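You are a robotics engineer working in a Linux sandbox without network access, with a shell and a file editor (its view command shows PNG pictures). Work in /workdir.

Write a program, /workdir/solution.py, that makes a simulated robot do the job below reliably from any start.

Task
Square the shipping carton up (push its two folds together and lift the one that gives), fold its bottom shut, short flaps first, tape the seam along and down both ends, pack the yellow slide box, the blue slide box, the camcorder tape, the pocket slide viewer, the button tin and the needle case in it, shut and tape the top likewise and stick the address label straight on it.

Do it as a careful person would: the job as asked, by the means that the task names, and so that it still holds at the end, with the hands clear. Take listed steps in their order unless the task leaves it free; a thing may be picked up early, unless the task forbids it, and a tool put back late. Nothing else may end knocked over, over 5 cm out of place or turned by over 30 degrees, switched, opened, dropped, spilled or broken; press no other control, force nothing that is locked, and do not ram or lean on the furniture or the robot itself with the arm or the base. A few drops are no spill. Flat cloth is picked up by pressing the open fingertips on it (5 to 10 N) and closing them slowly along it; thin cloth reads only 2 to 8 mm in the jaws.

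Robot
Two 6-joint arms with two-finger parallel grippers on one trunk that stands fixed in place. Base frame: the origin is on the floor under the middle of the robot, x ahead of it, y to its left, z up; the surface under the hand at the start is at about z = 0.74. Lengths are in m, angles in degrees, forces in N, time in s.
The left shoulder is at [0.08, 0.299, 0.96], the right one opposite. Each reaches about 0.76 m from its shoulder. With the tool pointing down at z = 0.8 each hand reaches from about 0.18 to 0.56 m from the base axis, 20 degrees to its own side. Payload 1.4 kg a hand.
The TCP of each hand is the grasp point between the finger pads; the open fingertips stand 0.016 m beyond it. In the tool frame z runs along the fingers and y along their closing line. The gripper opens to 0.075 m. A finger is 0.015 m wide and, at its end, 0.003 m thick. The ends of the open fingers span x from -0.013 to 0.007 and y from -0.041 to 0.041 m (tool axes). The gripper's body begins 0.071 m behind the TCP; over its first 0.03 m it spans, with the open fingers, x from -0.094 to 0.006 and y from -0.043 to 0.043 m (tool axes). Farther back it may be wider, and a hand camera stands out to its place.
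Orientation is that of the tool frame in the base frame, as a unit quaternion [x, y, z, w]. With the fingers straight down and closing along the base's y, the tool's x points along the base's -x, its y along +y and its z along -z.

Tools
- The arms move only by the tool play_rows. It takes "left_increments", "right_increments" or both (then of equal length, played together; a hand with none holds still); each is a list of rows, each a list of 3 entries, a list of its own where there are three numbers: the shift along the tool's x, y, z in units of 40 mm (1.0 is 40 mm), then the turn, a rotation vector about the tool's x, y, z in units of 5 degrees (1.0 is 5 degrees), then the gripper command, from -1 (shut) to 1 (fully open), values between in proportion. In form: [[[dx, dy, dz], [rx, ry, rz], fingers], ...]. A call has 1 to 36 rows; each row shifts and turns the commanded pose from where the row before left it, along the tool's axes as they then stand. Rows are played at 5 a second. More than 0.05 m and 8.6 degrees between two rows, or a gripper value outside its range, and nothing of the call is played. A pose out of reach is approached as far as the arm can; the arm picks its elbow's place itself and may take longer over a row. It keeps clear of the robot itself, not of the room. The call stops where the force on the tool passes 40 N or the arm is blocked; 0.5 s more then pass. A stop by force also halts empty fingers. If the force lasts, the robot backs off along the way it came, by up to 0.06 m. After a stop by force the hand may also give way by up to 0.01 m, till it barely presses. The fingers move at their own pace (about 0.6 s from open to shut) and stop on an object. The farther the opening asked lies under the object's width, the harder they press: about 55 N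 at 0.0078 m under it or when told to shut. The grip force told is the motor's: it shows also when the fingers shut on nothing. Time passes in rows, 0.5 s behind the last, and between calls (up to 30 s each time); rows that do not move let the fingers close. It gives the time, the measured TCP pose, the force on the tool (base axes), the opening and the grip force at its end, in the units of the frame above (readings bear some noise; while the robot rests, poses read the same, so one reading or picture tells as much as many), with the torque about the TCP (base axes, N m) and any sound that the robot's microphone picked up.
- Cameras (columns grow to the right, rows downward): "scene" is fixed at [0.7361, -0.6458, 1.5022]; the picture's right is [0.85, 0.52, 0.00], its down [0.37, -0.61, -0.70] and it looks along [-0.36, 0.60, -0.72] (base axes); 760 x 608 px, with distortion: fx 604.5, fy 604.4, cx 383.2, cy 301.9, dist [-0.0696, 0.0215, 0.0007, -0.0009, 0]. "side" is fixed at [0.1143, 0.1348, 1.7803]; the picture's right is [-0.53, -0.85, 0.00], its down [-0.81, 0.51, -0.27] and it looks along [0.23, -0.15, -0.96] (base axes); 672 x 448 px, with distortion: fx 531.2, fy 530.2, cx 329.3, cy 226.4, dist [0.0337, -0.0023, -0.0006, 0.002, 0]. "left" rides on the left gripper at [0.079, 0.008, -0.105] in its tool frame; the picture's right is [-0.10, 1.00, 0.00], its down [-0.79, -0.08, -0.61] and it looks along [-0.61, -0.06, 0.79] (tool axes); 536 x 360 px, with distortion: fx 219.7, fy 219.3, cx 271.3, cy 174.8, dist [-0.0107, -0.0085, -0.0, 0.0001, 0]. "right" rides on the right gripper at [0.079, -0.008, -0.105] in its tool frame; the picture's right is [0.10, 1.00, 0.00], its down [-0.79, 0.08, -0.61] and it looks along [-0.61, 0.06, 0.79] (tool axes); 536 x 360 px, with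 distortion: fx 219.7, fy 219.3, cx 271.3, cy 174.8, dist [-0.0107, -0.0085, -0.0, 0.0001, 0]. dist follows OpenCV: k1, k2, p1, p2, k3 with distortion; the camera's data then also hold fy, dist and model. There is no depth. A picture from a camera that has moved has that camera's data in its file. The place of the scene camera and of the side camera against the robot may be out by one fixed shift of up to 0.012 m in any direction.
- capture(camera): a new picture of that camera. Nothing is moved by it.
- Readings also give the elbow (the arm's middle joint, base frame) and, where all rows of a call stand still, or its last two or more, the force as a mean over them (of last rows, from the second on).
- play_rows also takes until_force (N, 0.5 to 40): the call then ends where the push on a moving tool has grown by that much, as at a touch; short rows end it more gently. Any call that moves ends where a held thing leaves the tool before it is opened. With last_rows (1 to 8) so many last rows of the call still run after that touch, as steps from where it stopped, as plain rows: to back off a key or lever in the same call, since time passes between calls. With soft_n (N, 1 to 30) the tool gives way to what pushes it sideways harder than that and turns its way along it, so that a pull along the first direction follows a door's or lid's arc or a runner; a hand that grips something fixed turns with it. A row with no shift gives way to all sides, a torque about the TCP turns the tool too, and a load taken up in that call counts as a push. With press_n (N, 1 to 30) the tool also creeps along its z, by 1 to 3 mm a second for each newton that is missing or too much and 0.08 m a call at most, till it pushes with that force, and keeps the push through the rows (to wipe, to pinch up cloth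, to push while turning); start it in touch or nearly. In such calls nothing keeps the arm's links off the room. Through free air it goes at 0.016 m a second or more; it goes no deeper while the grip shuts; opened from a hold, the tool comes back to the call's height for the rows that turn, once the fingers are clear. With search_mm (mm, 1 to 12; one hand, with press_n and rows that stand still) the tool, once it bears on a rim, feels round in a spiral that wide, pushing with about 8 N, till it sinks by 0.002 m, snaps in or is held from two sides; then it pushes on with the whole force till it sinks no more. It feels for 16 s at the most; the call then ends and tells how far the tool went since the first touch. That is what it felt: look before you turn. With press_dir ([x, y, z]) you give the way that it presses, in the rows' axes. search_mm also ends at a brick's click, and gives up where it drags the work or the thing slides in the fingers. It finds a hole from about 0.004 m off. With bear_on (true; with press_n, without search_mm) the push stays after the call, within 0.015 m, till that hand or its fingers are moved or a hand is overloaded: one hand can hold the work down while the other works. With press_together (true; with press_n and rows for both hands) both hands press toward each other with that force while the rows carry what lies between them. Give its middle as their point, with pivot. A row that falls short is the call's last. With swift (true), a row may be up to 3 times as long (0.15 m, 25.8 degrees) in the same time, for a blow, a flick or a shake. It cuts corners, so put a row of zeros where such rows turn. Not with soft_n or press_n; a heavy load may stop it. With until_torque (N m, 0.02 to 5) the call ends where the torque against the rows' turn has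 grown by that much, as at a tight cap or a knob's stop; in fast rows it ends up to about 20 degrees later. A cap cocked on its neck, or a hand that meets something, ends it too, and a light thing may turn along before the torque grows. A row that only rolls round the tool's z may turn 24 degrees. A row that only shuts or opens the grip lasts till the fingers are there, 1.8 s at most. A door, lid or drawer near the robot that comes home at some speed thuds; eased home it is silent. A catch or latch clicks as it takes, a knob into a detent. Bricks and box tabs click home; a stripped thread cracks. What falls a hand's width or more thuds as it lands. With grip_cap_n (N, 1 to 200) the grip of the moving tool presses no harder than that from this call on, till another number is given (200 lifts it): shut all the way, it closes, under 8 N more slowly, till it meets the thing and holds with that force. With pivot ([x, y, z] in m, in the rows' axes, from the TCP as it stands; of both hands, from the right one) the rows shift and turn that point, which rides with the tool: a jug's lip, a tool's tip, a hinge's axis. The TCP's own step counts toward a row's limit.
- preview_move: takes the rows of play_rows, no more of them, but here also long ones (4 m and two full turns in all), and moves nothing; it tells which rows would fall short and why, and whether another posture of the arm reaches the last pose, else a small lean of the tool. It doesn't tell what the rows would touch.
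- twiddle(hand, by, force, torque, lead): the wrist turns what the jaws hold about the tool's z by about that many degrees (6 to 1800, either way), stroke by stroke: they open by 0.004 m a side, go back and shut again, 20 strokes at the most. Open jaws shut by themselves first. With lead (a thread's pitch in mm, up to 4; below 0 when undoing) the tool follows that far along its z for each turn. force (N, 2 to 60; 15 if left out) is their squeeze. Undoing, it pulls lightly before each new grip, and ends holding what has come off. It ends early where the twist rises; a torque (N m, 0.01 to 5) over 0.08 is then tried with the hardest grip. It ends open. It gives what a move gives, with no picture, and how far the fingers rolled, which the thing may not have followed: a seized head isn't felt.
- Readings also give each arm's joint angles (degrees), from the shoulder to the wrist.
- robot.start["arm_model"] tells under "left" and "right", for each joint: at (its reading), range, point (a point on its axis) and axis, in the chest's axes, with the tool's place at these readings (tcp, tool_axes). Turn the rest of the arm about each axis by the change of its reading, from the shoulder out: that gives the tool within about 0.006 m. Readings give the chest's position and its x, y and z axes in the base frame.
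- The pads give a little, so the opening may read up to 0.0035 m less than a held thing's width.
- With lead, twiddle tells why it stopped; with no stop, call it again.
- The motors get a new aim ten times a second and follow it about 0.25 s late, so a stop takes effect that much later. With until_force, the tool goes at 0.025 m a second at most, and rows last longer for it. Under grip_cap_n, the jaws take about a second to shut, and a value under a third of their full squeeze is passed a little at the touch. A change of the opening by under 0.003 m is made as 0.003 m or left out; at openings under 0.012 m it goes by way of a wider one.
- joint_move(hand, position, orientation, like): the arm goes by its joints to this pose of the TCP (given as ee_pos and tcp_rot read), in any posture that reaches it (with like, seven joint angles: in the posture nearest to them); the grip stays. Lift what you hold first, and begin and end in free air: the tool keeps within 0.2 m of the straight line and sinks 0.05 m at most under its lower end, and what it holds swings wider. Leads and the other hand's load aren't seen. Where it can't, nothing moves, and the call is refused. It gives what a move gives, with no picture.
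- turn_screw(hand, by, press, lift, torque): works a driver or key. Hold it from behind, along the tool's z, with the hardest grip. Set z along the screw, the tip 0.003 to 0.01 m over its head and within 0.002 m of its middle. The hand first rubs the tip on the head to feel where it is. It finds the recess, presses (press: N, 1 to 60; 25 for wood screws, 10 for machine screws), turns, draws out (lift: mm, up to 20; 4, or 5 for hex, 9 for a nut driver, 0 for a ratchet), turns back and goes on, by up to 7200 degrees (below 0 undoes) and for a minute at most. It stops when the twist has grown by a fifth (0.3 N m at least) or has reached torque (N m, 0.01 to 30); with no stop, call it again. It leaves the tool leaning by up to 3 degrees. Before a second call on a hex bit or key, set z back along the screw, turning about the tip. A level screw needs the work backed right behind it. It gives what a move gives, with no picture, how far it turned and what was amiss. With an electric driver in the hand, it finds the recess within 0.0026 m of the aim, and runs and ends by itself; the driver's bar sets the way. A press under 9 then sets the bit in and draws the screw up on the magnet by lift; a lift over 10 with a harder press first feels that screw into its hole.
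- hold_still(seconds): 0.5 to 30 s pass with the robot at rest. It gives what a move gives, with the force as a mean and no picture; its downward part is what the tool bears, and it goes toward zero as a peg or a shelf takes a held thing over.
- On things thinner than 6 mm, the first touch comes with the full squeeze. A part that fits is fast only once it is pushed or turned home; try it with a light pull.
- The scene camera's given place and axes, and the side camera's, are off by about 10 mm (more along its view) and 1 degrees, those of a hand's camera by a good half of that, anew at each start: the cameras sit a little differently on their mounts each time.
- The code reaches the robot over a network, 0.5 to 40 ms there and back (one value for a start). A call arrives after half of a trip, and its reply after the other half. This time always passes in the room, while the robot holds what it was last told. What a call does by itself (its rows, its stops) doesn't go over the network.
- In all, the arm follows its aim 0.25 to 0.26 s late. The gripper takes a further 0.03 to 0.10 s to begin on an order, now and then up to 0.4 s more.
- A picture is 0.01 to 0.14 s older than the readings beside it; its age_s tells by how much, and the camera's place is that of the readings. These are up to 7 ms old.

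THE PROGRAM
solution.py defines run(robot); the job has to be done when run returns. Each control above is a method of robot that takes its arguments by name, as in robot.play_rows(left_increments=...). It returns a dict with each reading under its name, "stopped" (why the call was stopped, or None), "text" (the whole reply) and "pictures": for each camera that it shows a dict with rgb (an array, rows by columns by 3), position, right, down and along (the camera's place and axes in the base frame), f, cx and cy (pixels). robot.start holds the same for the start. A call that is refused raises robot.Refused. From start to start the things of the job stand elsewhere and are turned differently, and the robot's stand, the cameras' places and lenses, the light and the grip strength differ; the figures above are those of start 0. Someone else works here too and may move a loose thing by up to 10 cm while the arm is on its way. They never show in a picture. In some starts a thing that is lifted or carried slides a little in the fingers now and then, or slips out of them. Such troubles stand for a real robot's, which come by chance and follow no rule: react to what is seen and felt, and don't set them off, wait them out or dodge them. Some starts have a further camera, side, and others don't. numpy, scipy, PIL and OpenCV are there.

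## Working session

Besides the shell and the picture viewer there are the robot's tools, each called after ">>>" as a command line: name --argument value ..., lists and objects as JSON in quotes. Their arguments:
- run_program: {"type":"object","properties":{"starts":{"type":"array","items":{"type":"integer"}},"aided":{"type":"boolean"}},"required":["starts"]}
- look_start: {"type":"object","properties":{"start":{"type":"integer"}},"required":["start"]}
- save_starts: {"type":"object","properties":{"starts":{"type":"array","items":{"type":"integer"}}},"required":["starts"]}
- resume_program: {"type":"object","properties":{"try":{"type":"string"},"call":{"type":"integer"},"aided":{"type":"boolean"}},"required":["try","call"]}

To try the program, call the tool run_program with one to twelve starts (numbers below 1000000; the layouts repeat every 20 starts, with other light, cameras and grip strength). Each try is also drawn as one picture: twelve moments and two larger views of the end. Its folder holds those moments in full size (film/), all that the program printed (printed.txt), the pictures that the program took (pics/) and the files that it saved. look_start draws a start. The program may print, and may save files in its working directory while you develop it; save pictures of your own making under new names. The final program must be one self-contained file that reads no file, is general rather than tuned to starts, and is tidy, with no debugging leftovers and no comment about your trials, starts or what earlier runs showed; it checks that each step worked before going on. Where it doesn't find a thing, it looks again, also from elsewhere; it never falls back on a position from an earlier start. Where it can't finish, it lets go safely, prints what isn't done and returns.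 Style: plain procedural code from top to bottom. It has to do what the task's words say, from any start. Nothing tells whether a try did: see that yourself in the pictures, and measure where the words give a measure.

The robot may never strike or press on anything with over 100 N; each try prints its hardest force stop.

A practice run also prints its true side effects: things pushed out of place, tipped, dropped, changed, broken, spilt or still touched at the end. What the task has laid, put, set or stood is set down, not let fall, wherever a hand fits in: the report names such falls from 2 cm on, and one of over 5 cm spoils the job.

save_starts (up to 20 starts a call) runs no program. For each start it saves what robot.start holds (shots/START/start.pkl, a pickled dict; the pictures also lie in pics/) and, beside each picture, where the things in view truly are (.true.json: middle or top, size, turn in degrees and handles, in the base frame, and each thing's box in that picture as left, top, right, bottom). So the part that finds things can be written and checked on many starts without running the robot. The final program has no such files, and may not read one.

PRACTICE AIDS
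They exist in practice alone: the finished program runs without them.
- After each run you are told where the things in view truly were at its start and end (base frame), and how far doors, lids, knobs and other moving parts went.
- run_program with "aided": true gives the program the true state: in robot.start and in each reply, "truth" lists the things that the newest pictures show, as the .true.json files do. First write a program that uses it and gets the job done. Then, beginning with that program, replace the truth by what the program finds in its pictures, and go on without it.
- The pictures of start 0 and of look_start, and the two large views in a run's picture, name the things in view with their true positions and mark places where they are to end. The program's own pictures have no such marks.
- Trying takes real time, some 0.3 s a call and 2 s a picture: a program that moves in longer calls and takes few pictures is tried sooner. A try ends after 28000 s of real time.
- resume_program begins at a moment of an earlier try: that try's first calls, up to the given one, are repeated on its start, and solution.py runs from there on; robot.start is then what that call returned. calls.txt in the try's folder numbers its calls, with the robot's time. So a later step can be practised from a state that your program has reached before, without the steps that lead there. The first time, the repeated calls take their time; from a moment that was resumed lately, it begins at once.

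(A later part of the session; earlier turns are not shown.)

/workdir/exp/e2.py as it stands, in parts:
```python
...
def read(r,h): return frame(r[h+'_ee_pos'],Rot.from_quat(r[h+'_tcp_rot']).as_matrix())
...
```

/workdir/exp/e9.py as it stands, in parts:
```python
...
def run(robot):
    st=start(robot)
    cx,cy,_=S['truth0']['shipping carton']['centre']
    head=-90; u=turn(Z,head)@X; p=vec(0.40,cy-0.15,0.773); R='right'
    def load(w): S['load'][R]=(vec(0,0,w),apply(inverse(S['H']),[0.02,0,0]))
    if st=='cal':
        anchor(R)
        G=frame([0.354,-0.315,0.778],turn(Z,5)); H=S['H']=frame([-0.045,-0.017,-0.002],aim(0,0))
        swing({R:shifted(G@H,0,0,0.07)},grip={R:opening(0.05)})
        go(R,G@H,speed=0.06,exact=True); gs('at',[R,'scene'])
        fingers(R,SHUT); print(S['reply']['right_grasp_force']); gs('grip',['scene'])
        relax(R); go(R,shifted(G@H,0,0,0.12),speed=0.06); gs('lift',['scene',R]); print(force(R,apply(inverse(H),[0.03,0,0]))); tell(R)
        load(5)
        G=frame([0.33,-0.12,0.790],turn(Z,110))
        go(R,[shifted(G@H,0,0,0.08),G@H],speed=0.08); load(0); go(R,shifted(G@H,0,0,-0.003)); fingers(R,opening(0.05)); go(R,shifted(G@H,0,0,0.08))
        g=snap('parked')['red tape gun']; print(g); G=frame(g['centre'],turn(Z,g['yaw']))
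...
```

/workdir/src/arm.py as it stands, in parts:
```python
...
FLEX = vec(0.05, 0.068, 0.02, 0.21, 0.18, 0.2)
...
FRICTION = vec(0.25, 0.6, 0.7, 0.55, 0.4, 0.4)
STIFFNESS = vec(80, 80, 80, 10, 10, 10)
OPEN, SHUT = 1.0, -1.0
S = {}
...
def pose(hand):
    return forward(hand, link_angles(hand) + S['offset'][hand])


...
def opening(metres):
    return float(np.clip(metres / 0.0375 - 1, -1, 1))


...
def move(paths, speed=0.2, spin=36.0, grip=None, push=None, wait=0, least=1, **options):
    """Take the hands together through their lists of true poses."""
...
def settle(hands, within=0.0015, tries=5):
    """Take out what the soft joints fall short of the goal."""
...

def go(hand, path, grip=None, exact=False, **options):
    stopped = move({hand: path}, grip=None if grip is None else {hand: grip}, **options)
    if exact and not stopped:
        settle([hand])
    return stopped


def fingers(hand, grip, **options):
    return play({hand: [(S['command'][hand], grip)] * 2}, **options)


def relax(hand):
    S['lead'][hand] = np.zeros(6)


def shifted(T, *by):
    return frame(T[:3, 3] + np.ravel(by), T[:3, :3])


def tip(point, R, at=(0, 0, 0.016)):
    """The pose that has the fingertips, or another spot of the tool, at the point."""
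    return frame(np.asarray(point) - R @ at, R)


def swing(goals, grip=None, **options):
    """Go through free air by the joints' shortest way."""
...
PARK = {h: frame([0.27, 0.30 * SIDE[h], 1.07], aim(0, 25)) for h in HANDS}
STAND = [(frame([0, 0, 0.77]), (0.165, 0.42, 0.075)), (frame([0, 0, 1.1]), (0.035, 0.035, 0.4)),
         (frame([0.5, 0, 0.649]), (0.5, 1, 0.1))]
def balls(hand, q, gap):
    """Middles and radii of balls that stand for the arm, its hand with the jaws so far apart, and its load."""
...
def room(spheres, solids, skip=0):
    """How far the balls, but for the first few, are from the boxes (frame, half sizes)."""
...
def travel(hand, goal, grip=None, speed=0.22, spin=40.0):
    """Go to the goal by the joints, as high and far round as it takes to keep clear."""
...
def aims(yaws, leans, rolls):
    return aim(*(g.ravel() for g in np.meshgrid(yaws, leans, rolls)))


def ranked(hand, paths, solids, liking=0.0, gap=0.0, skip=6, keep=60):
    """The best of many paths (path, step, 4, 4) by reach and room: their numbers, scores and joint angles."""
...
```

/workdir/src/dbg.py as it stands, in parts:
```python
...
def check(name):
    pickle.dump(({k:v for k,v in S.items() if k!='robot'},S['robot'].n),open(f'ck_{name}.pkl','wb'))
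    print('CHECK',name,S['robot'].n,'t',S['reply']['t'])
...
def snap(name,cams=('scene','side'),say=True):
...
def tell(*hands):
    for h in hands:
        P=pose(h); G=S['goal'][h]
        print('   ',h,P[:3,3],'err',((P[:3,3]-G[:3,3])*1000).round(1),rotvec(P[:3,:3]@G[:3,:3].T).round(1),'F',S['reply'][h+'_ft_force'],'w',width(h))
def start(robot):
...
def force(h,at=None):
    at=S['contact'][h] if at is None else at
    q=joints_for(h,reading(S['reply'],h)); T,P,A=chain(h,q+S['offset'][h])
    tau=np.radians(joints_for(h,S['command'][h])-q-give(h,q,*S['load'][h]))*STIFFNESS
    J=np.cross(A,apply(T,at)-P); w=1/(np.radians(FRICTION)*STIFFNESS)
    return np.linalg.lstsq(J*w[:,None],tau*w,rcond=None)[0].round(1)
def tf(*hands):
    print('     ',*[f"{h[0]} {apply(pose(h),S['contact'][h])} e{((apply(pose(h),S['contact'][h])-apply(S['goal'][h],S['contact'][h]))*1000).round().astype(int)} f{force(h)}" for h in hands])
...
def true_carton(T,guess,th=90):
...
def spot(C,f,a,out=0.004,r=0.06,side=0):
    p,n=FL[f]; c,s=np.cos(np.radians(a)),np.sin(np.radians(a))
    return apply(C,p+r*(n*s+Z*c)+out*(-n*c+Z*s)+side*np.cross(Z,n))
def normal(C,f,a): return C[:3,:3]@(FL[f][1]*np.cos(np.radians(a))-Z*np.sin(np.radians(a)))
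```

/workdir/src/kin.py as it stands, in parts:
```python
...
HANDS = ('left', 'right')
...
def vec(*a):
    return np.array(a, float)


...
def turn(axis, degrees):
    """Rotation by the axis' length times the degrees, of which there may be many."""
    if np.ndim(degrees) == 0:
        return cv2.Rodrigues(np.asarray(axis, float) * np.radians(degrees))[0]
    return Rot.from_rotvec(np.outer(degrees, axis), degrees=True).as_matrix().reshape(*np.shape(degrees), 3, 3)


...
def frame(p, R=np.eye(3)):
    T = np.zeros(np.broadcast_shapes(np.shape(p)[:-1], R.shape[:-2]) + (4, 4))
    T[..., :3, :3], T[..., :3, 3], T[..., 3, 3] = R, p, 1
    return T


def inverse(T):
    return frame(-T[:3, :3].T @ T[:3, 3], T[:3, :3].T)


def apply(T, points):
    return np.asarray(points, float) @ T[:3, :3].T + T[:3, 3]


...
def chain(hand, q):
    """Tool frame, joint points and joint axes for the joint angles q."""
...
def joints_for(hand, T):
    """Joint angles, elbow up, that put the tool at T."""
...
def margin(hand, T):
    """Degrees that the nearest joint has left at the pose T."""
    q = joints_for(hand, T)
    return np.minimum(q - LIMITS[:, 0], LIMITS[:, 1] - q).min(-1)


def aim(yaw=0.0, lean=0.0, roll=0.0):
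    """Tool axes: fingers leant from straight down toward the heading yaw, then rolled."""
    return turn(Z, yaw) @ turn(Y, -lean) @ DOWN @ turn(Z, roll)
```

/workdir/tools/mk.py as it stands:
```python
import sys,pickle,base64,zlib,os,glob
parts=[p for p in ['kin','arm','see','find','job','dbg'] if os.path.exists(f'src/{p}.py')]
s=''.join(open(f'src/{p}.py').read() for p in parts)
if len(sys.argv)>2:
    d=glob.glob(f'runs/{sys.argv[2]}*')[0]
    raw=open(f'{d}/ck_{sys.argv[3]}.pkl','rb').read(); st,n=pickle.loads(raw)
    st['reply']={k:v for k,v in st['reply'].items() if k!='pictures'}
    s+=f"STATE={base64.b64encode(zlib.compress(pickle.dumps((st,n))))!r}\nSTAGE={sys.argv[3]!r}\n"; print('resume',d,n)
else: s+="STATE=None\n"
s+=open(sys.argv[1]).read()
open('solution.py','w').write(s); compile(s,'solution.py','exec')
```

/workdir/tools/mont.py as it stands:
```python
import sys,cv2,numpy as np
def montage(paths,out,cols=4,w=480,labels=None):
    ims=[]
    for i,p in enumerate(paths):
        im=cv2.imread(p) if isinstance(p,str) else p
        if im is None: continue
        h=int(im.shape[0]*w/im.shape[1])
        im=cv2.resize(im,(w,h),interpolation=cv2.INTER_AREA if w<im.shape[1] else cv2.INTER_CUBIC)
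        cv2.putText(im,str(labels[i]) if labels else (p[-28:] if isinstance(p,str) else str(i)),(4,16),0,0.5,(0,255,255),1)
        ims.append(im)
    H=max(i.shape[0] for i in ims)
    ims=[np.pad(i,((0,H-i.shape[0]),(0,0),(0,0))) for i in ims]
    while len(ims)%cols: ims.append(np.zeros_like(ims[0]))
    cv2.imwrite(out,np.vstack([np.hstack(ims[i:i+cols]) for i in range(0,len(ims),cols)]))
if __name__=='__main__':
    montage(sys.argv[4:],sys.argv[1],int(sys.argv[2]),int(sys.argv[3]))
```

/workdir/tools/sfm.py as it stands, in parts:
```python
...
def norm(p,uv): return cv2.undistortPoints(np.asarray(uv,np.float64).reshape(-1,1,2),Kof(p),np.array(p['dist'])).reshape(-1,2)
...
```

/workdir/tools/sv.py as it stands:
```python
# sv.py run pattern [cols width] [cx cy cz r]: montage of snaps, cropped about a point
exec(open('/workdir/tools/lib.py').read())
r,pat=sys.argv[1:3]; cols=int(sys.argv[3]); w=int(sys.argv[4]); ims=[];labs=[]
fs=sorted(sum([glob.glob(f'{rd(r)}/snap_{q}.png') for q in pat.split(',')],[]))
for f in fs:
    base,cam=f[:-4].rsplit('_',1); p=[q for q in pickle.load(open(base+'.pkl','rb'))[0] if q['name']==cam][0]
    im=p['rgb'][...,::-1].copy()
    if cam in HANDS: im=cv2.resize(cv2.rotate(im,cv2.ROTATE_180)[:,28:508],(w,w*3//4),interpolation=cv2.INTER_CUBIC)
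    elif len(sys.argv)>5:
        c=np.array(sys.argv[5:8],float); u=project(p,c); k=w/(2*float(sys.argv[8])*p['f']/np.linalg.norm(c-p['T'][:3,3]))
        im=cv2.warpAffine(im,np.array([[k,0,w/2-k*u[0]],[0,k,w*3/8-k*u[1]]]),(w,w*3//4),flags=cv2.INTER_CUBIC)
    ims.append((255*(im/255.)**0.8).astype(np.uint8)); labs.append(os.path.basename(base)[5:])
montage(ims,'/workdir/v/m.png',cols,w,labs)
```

```bash
cd /workdir
python3 tools/mk.py exp/e21.py 045 creased; ls v/ runs/017*/
```

```text
resume runs/045_start14 266
runs/017_start14/:
calls.txt
ck_over.pkl
ck_rolled.pkl
film
film.png
pics
printed.txt
snap_00_at.pkl
snap_00_at_right.png
snap_00_at_scene.png
snap_01_grip.pkl
snap_01_grip_scene.png
snap_02_lift.pkl
snap_02_lift_right.png
snap_02_lift_scene.png
snap_03_parked.pkl
snap_03_parked_scene.png
snap_03_parked_side.png
snap_04_grip.pkl
snap_04_grip_right.png
snap_04_grip_scene.png
snap_05_over.pkl
snap_05_over_right.png
snap_05_over_scene.png
snap_06_touch.pkl
snap_06_touch_scene.png
snap_06_touch_side.png
snap_07_press.pkl
snap_07_press_scene.png
snap_07_press_side.png
snap_08_roll.pkl
snap_08_roll_right.png
snap_08_roll_scene.png
snap_09_roll.pkl
snap_09_roll_right.png
snap_09_roll_scene.png
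snap_10_roll.pkl
snap_10_roll_right.png
snap_10_roll_scene.png
snap_11_up.pkl
snap_11_up_right.png
snap_11_up_scene.png
snap_12_up.pkl
snap_12_up_right.png
snap_12_up_scene.png
snap_13_b120.pkl
snap_13_b120_right.png
snap_13_b120_scene.png
snap_14_b135.pkl
snap_14_b135_right.png
snap_14_b135_scene.png
solution.py

v/:
003_start0_sfm.pkl
003_start1_sfm.pkl
003_start5_sfm.pkl
m.png
m2.png
med_left.png
med_right.png
```

>>> resume_program --try "045_start14" --call 266 --aided true

```text
start 14: the program ran to its end; ended at 291 s after 29 calls; force stops 0; side effects: none; picture: runs/046_start14/film.png
truly, at the start (base frame, m): shipping carton middle [0.313, 0.042, 0.751], turned -90.0 degrees; yellow slide box middle [0.533, 0.291, 0.762], turned 116.0 degrees; shipping carton inside top [0.271, 0.042, 0.827], turned -90.0 degrees; blue slide box middle [0.485, 0.381, 0.764], turned 169.0 degrees; camcorder tape middle [0.336, 0.228, 0.758], turned 0.0 degrees; pocket slide viewer middle [0.231, 0.227, 0.766], turned -90.0 degrees; button tin middle [0.268, 0.307, 0.762], turned -74.0 degrees; needle case middle [0.345, 0.374, 0.759], turned 103.0 degrees; address label middle [0.421, -0.457, 0.824], turned -90.0 degrees; shipping carton back bottom flap middle [0.227, -0.108, 0.76], turned to 0.0 degrees (shut 90.0, open 0.0); shipping carton back wall middle [0.314, -0.107, 0.76], turned to 178.0 degrees (shut 90.0, open 0.0); shipping carton front bottom flap middle [0.226, 0.042, 0.751], turned to 0.0 degrees (shut 90.0, open 0.0); packing board middle [0.343, -0.062, 0.744], turned -90.0 degrees; shipping carton left bottom flap middle [0.23, 0.077, 0.757], turned to 0.0 degrees (shut 90.0, open 0.0); shipping carton left wall middle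 [0.312, 0.078, 0.757], turned to 2.0 degrees (shut 90.0, open 0.0); shipping carton right bottom flap middle [0.232, -0.143, 0.753], turned to -0.0 degrees (shut 90.0, open 0.0)
truly, at the end (base frame, m): shipping carton middle [0.352, -0.187, 0.873], turned -18.0 degrees; yellow slide box middle [0.534, 0.291, 0.762], turned 115.0 degrees; shipping carton inside top [0.376, -0.114, 0.915], turned -18.0 degrees; blue slide box middle [0.485, 0.381, 0.764], turned 169.0 degrees; camcorder tape middle [0.336, 0.228, 0.758], turned 0.0 degrees; pocket slide viewer middle [0.231, 0.227, 0.766], turned -90.0 degrees; button tin middle [0.268, 0.307, 0.762], turned -74.0 degrees; needle case middle [0.345, 0.374, 0.759], turned 103.0 degrees; address label middle [0.421, -0.457, 0.824], turned -90.0 degrees; shipping carton back bottom flap middle [0.396, -0.052, 0.957], turned to 18.1 degrees (shut 90.0, open 0.0); shipping carton front bottom flap middle [0.357, -0.174, 0.957], turned to 21.3 degrees (shut 90.0, open 0.0); shipping carton left bottom flap middle [0.306, -0.091, 0.92], turned to 86.1 degrees (shut 90.0, open 0.0); shipping carton right bottom flap middle [0.447, -0.136, 0.923], turned to 81.7 degrees (shut 90.0, open 0.0); shipping carton back wall middle [0.4, -0.041, 0.873], turned to 90.3 degrees (shut 90.0, open 0.0); shipping carton left wall middle [0.27, -0.079, 0.873], turned to 89.7 degrees (shut 90.0, open 0.0); shipping carton right wall middle [0.483, -0.148, 0.873], turned to 89.7 degrees (shut 90.0, open 0.0)
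truly, parts that move: shipping carton back bottom flap turns from 90 (shut) to 0 (open) degrees: 0 at the start, -15.1 to 51.7 on the way, 18.1 at the end; shipping carton back wall turns from 90 (shut) to 0 (open) degrees: 178 at the start, 88.2 to 178 on the way, 90.3 at the end; shipping carton front bottom flap turns from 90 (shut) to 0 (open) degrees: 0 at the start, 0 to 66.4 on the way, 21.3 at the end; shipping carton left bottom flap turns from 90 (shut) to 0 (open) degrees: 0 at the start, 0 to 110.7 on the way, 86.1 at the end; shipping carton left wall turns from 90 (shut) to 0 (open) degrees: 2 at the start, 2 to 91.8 on the way, 89.7 at the end; shipping carton right bottom flap turns from 90 (shut) to 0 (open) degrees: -0 at the start, -0 to 115.3 on the way, 81.7 at the end; shipping carton left top flap turns from 90 (shut) to 0 (open) degrees: 1 at the start, 1 to 2.7 on the way, 1.2 at the end; shipping carton back top flap turns from 90 (shut) to 0 (open) degrees: 1.2 at the start, 0 to 1.2 on the way, 0 at the end
-0.040203530804570176 [array([[-0.622,  0.255, -0.74 ],
       [ 0.544, -0.539, -0.643]]), array([[-0.705, -0.614, -0.355],
       [-0.   ,  0.501, -0.865]])] [array([50.207, 57.796]), array([35.207, 49.545])]
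0 pre [0.366, -0.116, 0.873] -30.0 90 bbf=24 fbf=21 bw=89 lbf=86 rbf=82 lw=90 rw=90
1 f15 [0.352, -0.147, 0.873] -24.0 90 bbf=24 fbf=21 rbf=82 bw=89 lbf=86 lw=90 rw=90
      l [ 0.401 -0.017  0.976] e[-35 -23  -4] f[-0.1 -0.3 -0.4] r [ 0.396 -0.082  1.   ] e[24 22 19] f[-0.7 -0.8  3.1]
2 f35 [0.347, -0.163, 0.873] -22.0 90 bbf=25 fbf=21 rbf=82 bw=89 lbf=86 rw=90 lw=90
      l [ 0.393 -0.026  0.964] e[-33 -15  -8] f[ 0.7 -1.6 -3.3] r [ 0.399 -0.073  0.98 ] e[16 14  7] f[-0.2 -0.7  0.8]
3 f60 [0.342, -0.176, 0.873] -22.0 90 bbf=25 bw=89 rbf=82 fbf=21 lbf=86 rw=90 lw=90
      l [ 0.391 -0.028  0.938] e[-26   0 -17] f[ 0.5 -2.  -5.2] r [ 0.399 -0.07   0.951] e[ 7  1 -3] f[-0.1 -0.2 -0.3]
4 f85 [0.343, -0.178, 0.873] -21.0 90 bw=90 bbf=20 rbf=82 lbf=86 fbf=21 btf=0 rw=89
      l [ 0.384 -0.013  0.883] e[-28  23 -47] f[ 0.7 -0.8 -2.8] r [ 0.384 -0.082  0.911] e[-13 -20 -19] f[ 0.   0.1 -0.9]
CHECK down 286 t 285.7
5 h5 [0.343, -0.177, 0.874] -21.0 90 bw=90 bbf=20 rbf=82 lbf=86 fbf=21 btf=0 rw=89
      l [ 0.389 -0.018  0.884] e[-23  18 -43] f[ 0.8 -0.2 -0.3] r [ 0.386 -0.08   0.911] e[-11 -18 -17] f[0.1 0.  1.2]
6 h3 [0.348, -0.179, 0.873] -19.0 90 bw=90 bbf=19 rbf=82 lbf=86 fbf=21 btf=0 rw=89
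      l [ 0.394 -0.021  0.888] e[-18  15 -39] f[0.4 0.4 1.8] r [ 0.389 -0.078  0.911] e[ -8 -16 -16] f[-0.4 -0.6  3.4]
7 h1 [0.352, -0.184, 0.873] -17.0 90 bw=90 bbf=18 rbf=81 lbf=86 fbf=21 btf=0 rw=89
      l [ 0.401 -0.024  0.896] e[-11  12 -31] f[0.1 0.4 2.3] r [ 0.391 -0.076  0.913] e[ -5 -14 -14] f[-0.6 -0.8  5.5]
8 rest [0.352, -0.187, 0.873] -18.0 90 bbf=18 fbf=21 lbf=86 rbf=81 bw=90 lw=89 rw=89
    carton [ 0.376 -0.114  0.873] x [ 0.952 -0.306  0.   ] z [0.    0.001 1.   ] head -17.8 th 90 res 0.0020
CHECK creased 295 t 290.6
```

```bash
cd /workdir
python3 - <<'E'
s=open('src/arm.py').read()
s=s.replace('''def go(hand, path''','''def force_for(hand, lead):
    """The force at the hand's point of contact that comes of the joints' aims leading by these degrees."""
    T, P, A = chain(hand, joints_for(hand, pose(hand)))
    unit_leads = np.cross(A, apply(T, S['contact'][hand]) - P) * (np.degrees(1 / STIFFNESS) + FLEX)[:, None]
    return np.linalg.lstsq(unit_leads / FRICTION[:, None], lead / FRICTION, rcond=None)[0]


def track(paths, most=16.0, **options):
    """Take the hands pose by pose against a resistance, each time making up for what they fell short."""
    paths = {h: [p] if isinstance(p, np.ndarray) and p.ndim == 2 else list(p) for h, p in paths.items()}
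    for k in range(max(len(p) for p in paths.values())):
        stopped = move({h: p[min(k, len(p) - 1)] for h, p in paths.items()}, **options)
        if stopped:
            return stopped
        for h in paths:
            lead = S['lead'][h] + 0.9 * (joints_for(h, S['goal'][h]) - joints_for(h, pose(h)))
            S['lead'][h] = lead * min(1, most / (np.linalg.norm(force_for(h, lead)) + 1e-9))
    return None


def go(hand, path''')
open('src/arm.py','w').write(s)
E
cat > exp/e28.py <<'E'
def run(robot):
    st=start(robot); L='left'; R='right'
    C,th=S['C']; RC=C[:3,:3]
    S['solids']={'carton':(C,(0.11,0.075,0.125))}
    def G(s,a): return C@frame([0,s*0.075,0.048],turn(X,s*a))@frame([-0.092,0,0.052],aim(0,55))
    relax(R); go(R,[shifted(S['goal'][R],0,0,0.03),C@tip([-0.04,0.025,0.15],aim(155,45,160))],speed=0.1)
    A=aims(range(0,360,15),(0,10,20,30,40,50),range(0,360,15)); S['contact'][R]=vec(0,0,0.016)
    paths=tip(np.array([spot(C,'back',a,o,0.06,0.0) for a,o in((0,0.025),(90,0))]),A[:,None])
    k,sc,_=ranked(R,paths,[(C,(0.11,0.075,0.05)),(C@frame([-0.16,0,0.13]),(0.07,0.08,0.1))],A[:,:,2]@normal(C,'back',0)); P=A[k[0]]; print(sc[0],(RC.T@P).T[[0,2]],margin(R,paths[k[0]]))
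    def B(a,out=0.004): return tip(spot(C,'back',a,out,0.058,0.0),P)
    travel(R,shifted(B(0,0.025),0,0,0.03)); go(R,B(0,0.015),exact=True)
    for aa in ((0,10,20),(30,40,50),(60,70),(80,88,88)):
        track({L:[G(-1,max(a,48)) for a in aa],R:[B(a) for a in aa]}); T=snap('b%d'%aa[-1],['side','scene']); tf(*HANDS)
    C,th=S['C']=true_carton(T,C); check('down')
    relax(L); relax(R); move({L:[G(-1,a) for a in(75,60,45)],R:[B(a) for a in(70,50,25)]},speed=0.08); fingers(L,opening(0.025)); go(L,G(-1,45)@frame([0,0,-0.06])); travel(R,PARK[R])
    C,th=S['C']=true_carton(snap('creased'),C); check('creased')
E
python3 tools/mk.py exp/e28.py 044 half; python3 tools/sv.py 017 '00*,04*,05*,07*,10*' 3 560 0.38 -0.12 0.85 0.25
```

```text
resume runs/044_start14 238
```

>>> resume_program --try "044_start14" --call 238 --aided true

```text
start 14: the program ran to its end; ended at 269 s after 33 calls; force stops 0; side effects: none; picture: runs/047_start14/film.png
truly, at the start (base frame, m): shipping carton middle [0.313, 0.042, 0.751], turned -90.0 degrees; yellow slide box middle [0.533, 0.291, 0.762], turned 116.0 degrees; shipping carton inside top [0.271, 0.042, 0.827], turned -90.0 degrees; blue slide box middle [0.485, 0.381, 0.764], turned 169.0 degrees; camcorder tape middle [0.336, 0.228, 0.758], turned 0.0 degrees; pocket slide viewer middle [0.231, 0.227, 0.766], turned -90.0 degrees; button tin middle [0.268, 0.307, 0.762], turned -74.0 degrees; needle case middle [0.345, 0.374, 0.759], turned 103.0 degrees; address label middle [0.421, -0.457, 0.824], turned -90.0 degrees; shipping carton back bottom flap middle [0.227, -0.108, 0.76], turned to 0.0 degrees (shut 90.0, open 0.0); shipping carton back wall middle [0.314, -0.107, 0.76], turned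 to 178.0 degrees (shut 90.0, open 0.0); shipping carton front bottom flap middle [0.226, 0.042, 0.751], turned to 0.0 degrees (shut 90.0, open 0.0); packing board middle [0.343, -0.062, 0.744], turned -90.0 degrees; shipping carton left bottom flap middle [0.23, 0.077, 0.757], turned to 0.0 degrees (shut 90.0, open 0.0); shipping carton left wall middle [0.312, 0.078, 0.757], turned to 2.0 degrees (shut 90.0, open 0.0); shipping carton right bottom flap middle [0.232, -0.143, 0.753], turned to -0.0 degrees (shut 90.0, open 0.0)
truly, at the end (base frame, m): shipping carton middle [0.296, -0.087, 0.873], turned -82.0 degrees; yellow slide box middle [0.534, 0.29, 0.762], turned 115.0 degrees; shipping carton inside top [0.372, -0.076, 0.915], turned -82.0 degrees; blue slide box middle [0.485, 0.381, 0.764], turned 169.0 degrees; camcorder tape middle [0.336, 0.228, 0.758], turned 0.0 degrees; pocket slide viewer middle [0.231, 0.227, 0.766], turned -90.0 degrees; button tin middle [0.268, 0.307, 0.762], turned -74.0 degrees; needle case middle [0.345, 0.374, 0.759], turned 103.0 degrees; address label middle [0.421, -0.457, 0.824], turned -90.0 degrees; shipping carton left bottom flap middle [0.361, -0.004, 0.919], turned to 86.9 degrees (shut 90.0, open 0.0); shipping carton left wall middle [0.356, 0.033, 0.872], turned to 89.1 degrees (shut 90.0, open 0.0); shipping carton front bottom flap middle [0.321, -0.084, 0.95], turned to 40.3 degrees (shut 90.0, open 0.0); shipping carton back bottom flap middle [0.42, -0.071, 0.945], turned to 49.8 degrees (shut 90.0, open 0.0); shipping carton back wall middle [0.448, -0.067, 0.872], turned to 90.9 degrees (shut 90.0, open 0.0); shipping carton left top flap middle [0.355, 0.034, 0.79], turned to -0.6 degrees (shut 90.0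, open 0.0); shipping carton right bottom flap middle [0.384, -0.15, 0.918], turned to 87.6 degrees (shut 90.0, open 0.0)
truly, parts that move: shipping carton back bottom flap turns from 90 (shut) to 0 (open) degrees: 0 at the start, -2.7 to 90.5 on the way, 49.8 at the end; shipping carton back wall turns from 90 (shut) to 0 (open) degrees: 178 at the start, 88.2 to 178 on the way, 90.9 at the end; shipping carton front bottom flap turns from 90 (shut) to 0 (open) degrees: 0 at the start, 0 to 78 on the way, 40.3 at the end; shipping carton left bottom flap turns from 90 (shut) to 0 (open) degrees: 0 at the start, 0 to 110.7 on the way, 86.9 at the end; shipping carton left wall turns from 90 (shut) to 0 (open) degrees: 2 at the start, 2 to 91.7 on the way, 89.1 at the end; shipping carton right bottom flap turns from 90 (shut) to 0 (open) degrees: -0 at the start, -0 to 115.3 on the way, 87.6 at the end; shipping carton left top flap turns from 90 (shut) to 0 (open) degrees: 1 at the start, -0.6 to 1 on the way, -0.6 at the end; shipping carton right wall turns from 90 (shut) to 0 (open) degrees: 90.2 at the start, 89.1 to 90.3 on the way, 89.1 at the end
-0.26384677511733545 [[-0.903  0.313  0.295]
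 [-0.216  0.264 -0.94 ]] [15.106 17.338]
0 b20 [0.308, -0.11, 0.874] -60.0 90 bbf=15 lbf=87 fbf=47 lw=89 bw=90 rbf=86 ltf=1
      l [ 0.294 -0.009  0.957] e[-6 -2  1] f[ 2.1  4.7 -1.5] r [ 0.438 -0.025  0.981] e[6 2 3] f[-3.9 -3.4 -2.8]
1 b50 [0.3, -0.113, 0.874] -62.0 91 bbf=18 lbf=86 fbf=47 lw=90 bw=89 rbf=87 ltf=1
      l [ 0.291 -0.01   0.956] e[-10  -3   1] f[6.3 7.4 0.4] r [ 0.429 -0.032  0.978] e[18 10 17] f[-9.5 -7.2 -4.5]
2 b70 [0.286, -0.106, 0.875] -72.0 91 bbf=90 lbf=90 fbf=71 lw=90 rbf=90 bw=89 rw=90
      l [ 0.303 -0.001  0.939] e[-6  1  0] f[11.3  7.7 -6.4] r [ 0.364 -0.068  0.923] e[-38 -20 -22] f[-8.8 -5.3 -2.4]
3 b88 [0.32, -0.103, 0.893] -67.0 97 bbf=90 lbf=102 fbf=76 lw=89 rbf=91 bw=90 rw=89
      l [0.331 0.006 0.944] e[19  6 21] f[  7.1  -7.4 -12.8] r [ 0.402 -0.052  0.938] e[ 4 -1 11] f[-5.2 -0.2 -8.2]
    carton [ 0.39  -0.073  0.884] x [ 0.396 -0.918  0.021] z [0.096 0.064 0.993] head -66.7 th 90 res 0.0020
CHECK down 265 t 259.9
4 creased [0.296, -0.087, 0.873] -82.0 90 lbf=86 lw=89 fbf=40 bbf=49 bw=90 ltf=0 rbf=87
    carton [ 0.372 -0.077  0.872] x [ 0.147 -0.989 -0.003] z [ 0.007 -0.002  1.   ] head -81.5 th 89 res 0.0017
CHECK creased 271 t 269.1
```

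View /workdir/v/m.png

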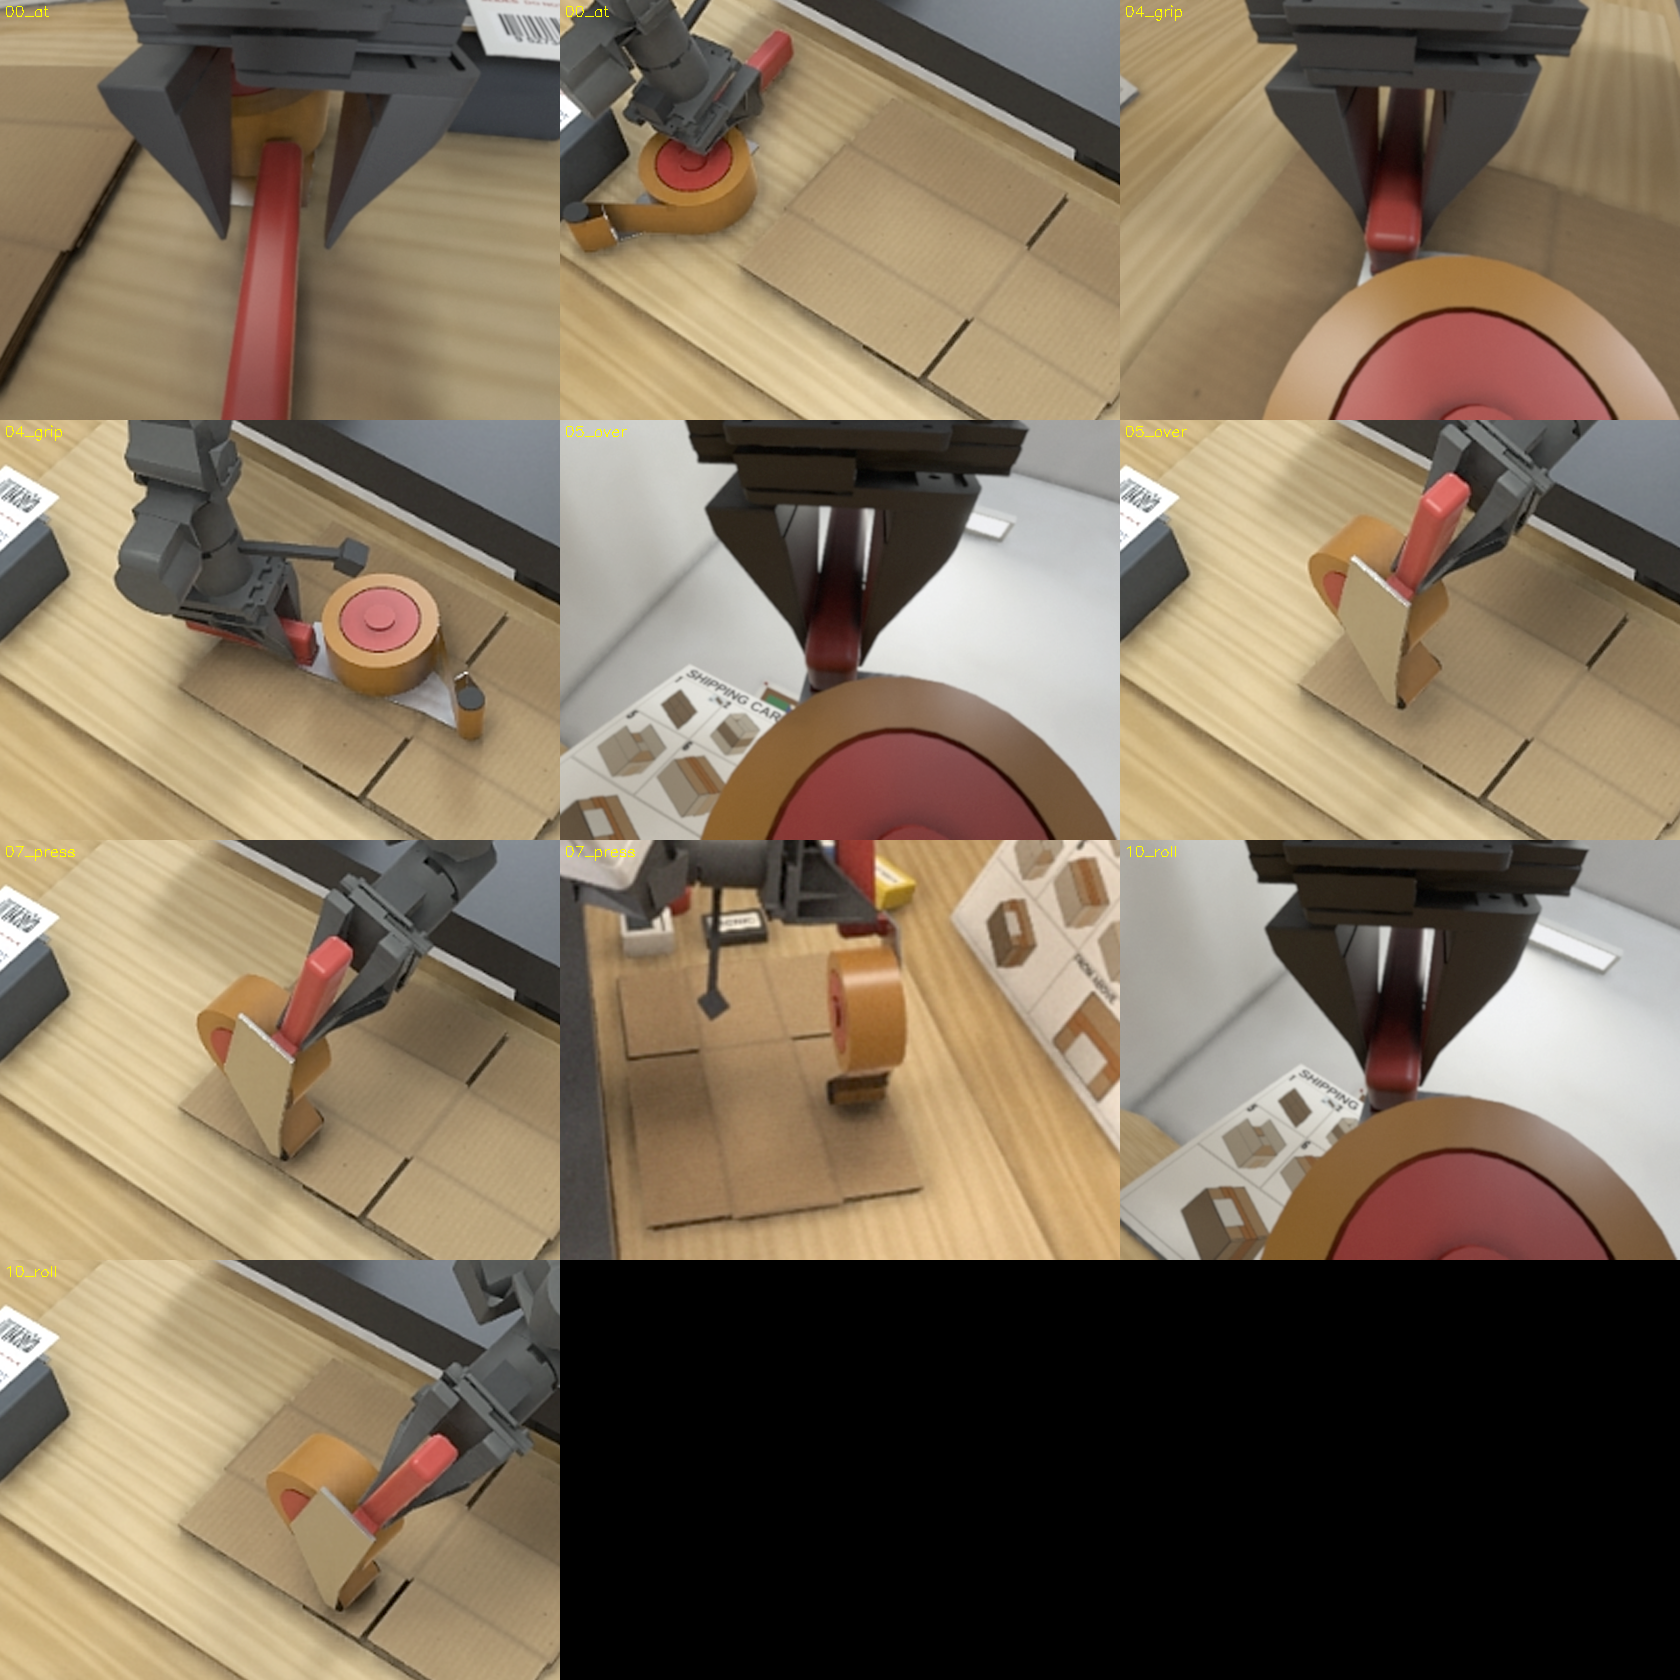

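```bash
cd /workdir
cat > /tmp/g1.py <<'E'
exec(open('/workdir/tools/lib.py').read())
ROLLER=vec(0.142,-0.037,0)
def gun(C,x,z,b):
    R=turn(Y,b)@turn(X,90); return C@frame(vec(x,0,z)-R@ROLLER,R)
st=[(0.124,0.0),(0.124,0.05),(0.11,0.062),(0.04,0.062),(-0.04,0.062),(-0.11,0.062),(-0.124,0.05),(-0.124,0.0),(-0.17,0.062)]
bs=np.arange(-10,170,5)
for name,C in (('cur',frame([0.372,-0.077,0.873],turn(Z,-81.5))),('60',frame([0.40,-0.06,0.873],turn(Z,-60))),('40',frame([0.40,-0.04,0.873],turn(Z,-40))),('60low',frame([0.40,-0.06,0.799],turn(Z,-60)))):
  for ln in (10,25,40):
    H=frame([-0.04,-0.017,-0.002],aim(0,ln,180)); out=[]
    for x,z in st:
        T=np.array([gun(C,x,z,b)@H for b in bs]); m=margin('right',T); f=room(balls('right',joints_for('right',T),0.03),STAND)
        ok=bs[(m>6)&(f>0.008)]; out.append('%d..%d'%(ok.min(),ok.max()) if len(ok) else '-')
    print(name,ln,out)
E
python3 /tmp/g1.py
```

```text
Traceback (most recent call last):
  File "/tmp/g1.py", line 11, in <module>
    T=np.array([gun(C,x,z,b)@H for b in bs]); m=margin('right',T); f=room(balls('right',joints_for('right',T),0.03),STAND)
                                                                          ~~~~~^^^^^^^^^^^^^^^^^^^^^^^^^^^^^^^^^^^^
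  File "arm.py", line 234, in balls
KeyError: 'carried'
```

```bash
cd /workdir && echo "S.setdefault('carried',{})" >> tools/lib.py && python3 /tmp/g1.py
```

```text
cur 10 ['5..155', '0..165', '0..165', '-10..165', '-10..155', '-10..155', '-5..155', '0..145', '40..165']
cur 25 ['10..165', '10..165', '15..165', '20..165', '30..165', '60..165', '60..165', '55..155', '75..165']
cur 40 ['20..165', '20..165', '30..165', '50..165', '70..165', '80..165', '80..165', '70..165', '90..165']
60 10 ['15..165', '5..165', '5..165', '-5..165', '-10..165', '20..165', '30..165', '30..155', '45..165']
60 25 ['5..165', '0..165', '0..165', '-5..165', '-5..165', '20..165', '30..165', '30..165', '45..165']
60 40 ['0..165', '0..160', '0..165', '10..165', '15..165', '55..165', '55..165', '45..165', '70..165']
40 10 ['20..165', '10..165', '5..165', '5..165', '15..165', '45..165', '50..165', '50..165', '60..165']
40 25 ['10..165', '5..140', '5..165', '0..165', '25..165', '50..165', '50..165', '50..165', '60..165']
40 40 ['5..115', '5..105', '0..105', '0..130', '30..165', '50..165', '50..165', '50..165', '60..165']
60low 10 ['30..165', '20..165', '15..165', '10..165', '5..155', '25..150', '30..150', '30..135', '45..150']
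60low 25 ['15..165', '10..165', '5..165', '5..165', '5..165', '25..165', '30..160', '30..155', '40..160']
60low 40 ['10..165', '5..165', '5..165', '10..165', '15..165', '35..165', '40..165', '35..165', '55..165']
```

```bash
cd /workdir && cat >> src/dbg.py <<'E'
ROLLER=vec(0.142,-0.037,0)
def gun(C,x,z,b,y=0):
    R=turn(Y,b)@turn(X,90); return C@frame(vec(x,y,z)-R@ROLLER,R)@S['H']
def gs(name,cams=('scene','side')):
    T=snap(name,cams); g=T.get('red tape gun',{}); G=pose('right')@inverse(S['H']); C=S['C'][0]
    print('   gun',None if not g else ((np.array(g['centre'])-G[:3,3])*1000).round(),'roller',(apply(inverse(C)@G,ROLLER)*1000).round(),'ax',(C[:3,:3].T@G[:3,2]).round(2),'F',(C[:3,:3].T@force('right',apply(inverse(S['H']),ROLLER))).round(1),[n for n in T if 'tape' in n and n not in('red tape gun','camcorder tape')])
    return T
def load(w): S['load']['right']=(vec(0,0,w),apply(inverse(S['H']),[0.02,0,0]))
E
cat > exp/e29.py <<'E'
def run(robot):
    st=start(robot); L='left'; R='right'
    C,th=S['C']; RC=C[:3,:3]
    S['solids']={'carton':(C,(0.11,0.075,0.11))}
    if st=='creased':
        g=snap('gun')['red tape gun']; G=frame(g['centre'],turn(Z,g['yaw'])); S['gun0']=G; H=S['H']=frame([-0.045,-0.017,-0.002],aim(0,0))
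        travel(R,shifted(G@H,0,0,0.07),grip=opening(0.05)); go(R,G@H,speed=0.06,exact=True); fingers(R,SHUT)
        relax(R); load(5); G2=frame([0.30,-0.36,0.790],turn(Z,70))
        go(R,[shifted(G@H,0,0,0.05),shifted(G2@H,0,0,0.04),G2@H],speed=0.08); load(0); go(R,shifted(G2@H,0,0,-0.012),speed=0.04); fingers(R,opening(0.05)); go(R,shifted(G2@H,0,0,0.08))
        travel(R,PARK[R]); g=snap('parked')['red tape gun']; print(g); G=frame(g['centre'],turn(Z,g['yaw']))
        H=S['H']=frame([-0.04,-0.017,-0.004],aim(0,10,180))
        travel(R,shifted(G@H,0,0,0.08)); go(R,G@H,speed=0.06,exact=True); fingers(R,SHUT); gs('grip',[R,'scene'])
        relax(R); load(5); go(R,shifted(G@H,0,0,0.16),speed=0.08)
        swing({R:gun(C,0.19,0.02,105)},speed=0.12,spin=25); settle([R]); gs('over',[R,'scene','side']); tell(R); check('gun'); st='gun'
    def P(z): return C@tip([-0.075,0,z],aim(0,20))
    if st=='gun':
        S['contact']={L:vec(0,0,0.016),R:apply(inverse(S['H']),ROLLER)}
        travel(L,P(0.125),grip=OPEN); settle([L]); track({L:[P(z) for z in(0.085,0.07,0.055,0.048,0.048,0.048)]},most=24); T=snap('held',['scene','side',L]); tf(L)
        C,th=S['C']=true_carton(T,C); RC=C[:3,:3]; check('held')
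    go(R,gun(C,0.135,0.0,105),speed=0.05,exact=True); gs('near')
    for f in (2,4,6):
        go(R,gun(C,0.124,0.0,105),push={R:RC@vec(-f,0,0)},least=3); gs('p%d'%f)
    check('pressed')
    for z in (0.02,0.04):
        go(R,gun(C,0.124,z,105),push={R:RC@vec(-4,0,0)},least=3); gs('up')
    go(R,[gun(C,0.122,0.056,100),gun(C,0.11,0.062,90)],push={R:RC@vec(-1,0,0)},least=3); gs('corner')
    for x in (0.08,0.04):
        go(R,gun(C,x,0.062,90),push={R:RC@vec(-1,0,-6)},least=4); gs('top',['scene','side',L])
    check('top')
E
python3 tools/mk.py exp/e29.py 047 creased
```

```text
resume runs/047_start14 271
```

>>> resume_program --try "047_start14" --call 271 --aided true

```text
start 14: the program crashed; ended at 269 s after 2 calls; force stops 0; side effects: none; picture: runs/048_start14/film.png
truly, at the start (base frame, m): shipping carton middle [0.313, 0.042, 0.751], turned -90.0 degrees; yellow slide box middle [0.533, 0.291, 0.762], turned 116.0 degrees; shipping carton inside top [0.271, 0.042, 0.827], turned -90.0 degrees; blue slide box middle [0.485, 0.381, 0.764], turned 169.0 degrees; camcorder tape middle [0.336, 0.228, 0.758], turned 0.0 degrees; pocket slide viewer middle [0.231, 0.227, 0.766], turned -90.0 degrees; button tin middle [0.268, 0.307, 0.762], turned -74.0 degrees; needle case middle [0.345, 0.374, 0.759], turned 103.0 degrees; address label middle [0.421, -0.457, 0.824], turned -90.0 degrees; shipping carton back bottom flap middle [0.227, -0.108, 0.76], turned to 0.0 degrees (shut 90.0, open 0.0); shipping carton back wall middle [0.314, -0.107, 0.76], turned to 178.0 degrees (shut 90.0, open 0.0); shipping carton front bottom flap middle [0.226, 0.042, 0.751], turned to 0.0 degrees (shut 90.0, open 0.0); packing board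 middle [0.343, -0.062, 0.744], turned -90.0 degrees; shipping carton left bottom flap middle [0.23, 0.077, 0.757], turned to 0.0 degrees (shut 90.0, open 0.0); shipping carton left wall middle [0.312, 0.078, 0.757], turned to 2.0 degrees (shut 90.0, open 0.0); shipping carton right bottom flap middle [0.232, -0.143, 0.753], turned to -0.0 degrees (shut 90.0, open 0.0)
truly, at the end (base frame, m): shipping carton middle [0.296, -0.087, 0.873], turned -82.0 degrees; yellow slide box middle [0.534, 0.29, 0.762], turned 115.0 degrees; shipping carton inside top [0.372, -0.076, 0.915], turned -82.0 degrees; blue slide box middle [0.485, 0.381, 0.764], turned 169.0 degrees; camcorder tape middle [0.336, 0.228, 0.758], turned 0.0 degrees; pocket slide viewer middle [0.231, 0.227, 0.766], turned -90.0 degrees; button tin middle [0.268, 0.307, 0.762], turned -74.0 degrees; needle case middle [0.345, 0.374, 0.759], turned 103.0 degrees; address label middle [0.421, -0.457, 0.824], turned -90.0 degrees; shipping carton left bottom flap middle [0.361, -0.004, 0.919], turned to 86.9 degrees (shut 90.0, open 0.0); shipping carton left wall middle [0.356, 0.033, 0.872], turned to 89.1 degrees (shut 90.0, open 0.0); shipping carton front bottom flap middle [0.321, -0.084, 0.95], turned to 40.3 degrees (shut 90.0, open 0.0); shipping carton back bottom flap middle [0.42, -0.071, 0.945], turned to 49.8 degrees (shut 90.0, open 0.0); shipping carton back wall middle [0.448, -0.067, 0.872], turned to 90.9 degrees (shut 90.0, open 0.0); shipping carton left top flap middle [0.355, 0.034, 0.79], turned to -0.6 degrees (shut 90.0, open 0.0); shipping carton right bottom flap middle [0.384, -0.15, 0.918], turned to 87.6 degrees (shut 90.0, open 0.0)
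truly, parts that move: shipping carton back bottom flap turns from 90 (shut) to 0 (open) degrees: 0 at the start, -2.7 to 90.5 on the way, 49.8 at the end; shipping carton back wall turns from 90 (shut) to 0 (open) degrees: 178 at the start, 88.2 to 178 on the way, 90.9 at the end; shipping carton front bottom flap turns from 90 (shut) to 0 (open) degrees: 0 at the start, 0 to 78 on the way, 40.3 at the end; shipping carton left bottom flap turns from 90 (shut) to 0 (open) degrees: 0 at the start, 0 to 110.7 on the way, 86.9 at the end; shipping carton left wall turns from 90 (shut) to 0 (open) degrees: 2 at the start, 2 to 91.7 on the way, 89.1 at the end; shipping carton right bottom flap turns from 90 (shut) to 0 (open) degrees: -0 at the start, -0 to 115.3 on the way, 87.6 at the end; shipping carton left top flap turns from 90 (shut) to 0 (open) degrees: 1 at the start, -0.6 to 1 on the way, -0.6 at the end; shipping carton right wall turns from 90 (shut) to 0 (open) degrees: 90.2 at the start, 89.1 to 90.3 on the way, 89.1 at the end
0 gun [0.296, -0.087, 0.873] -82.0 90 lbf=86 lw=89 fbf=40 bbf=49 bw=90 ltf=0 rbf=87
Traceback (most recent call last):
  File "solution.py", line 698, in run
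    g=snap('gun')['red tape gun']; G=frame(g['centre'],turn(Z,g['yaw'])); S['gun0']=G; H=S['H']=frame([-0.045,-0.017,-0.002],aim(0,0))
      ~~~~~~~~~~~^^^^^^^^^^^^^^^^
KeyError: 'red tape gun'
```

```bash
cd /workdir && python3 - <<'E'
s=open('exp/e29.py').read()
s=s.replace("g=snap('gun')['red tape gun']; G=frame(g['centre'],turn(Z,g['yaw']))","G=frame([0.354,-0.315,0.778],turn(Z,5))")
s=s.replace("travel(R,PARK[R]); g=snap('parked')['red tape gun']; print(g); G=frame(g['centre'],turn(Z,g['yaw']))","g=snap('parked',['scene','side',R]).get('red tape gun'); print(g); G=frame(g['centre'],turn(Z,g['yaw'])) if g else shifted(G2,0,0,-0.012)")
open('exp/e29.py','w').write(s)
E
python3 tools/mk.py exp/e29.py 047 creased
```

```text
resume runs/047_start14 271
```

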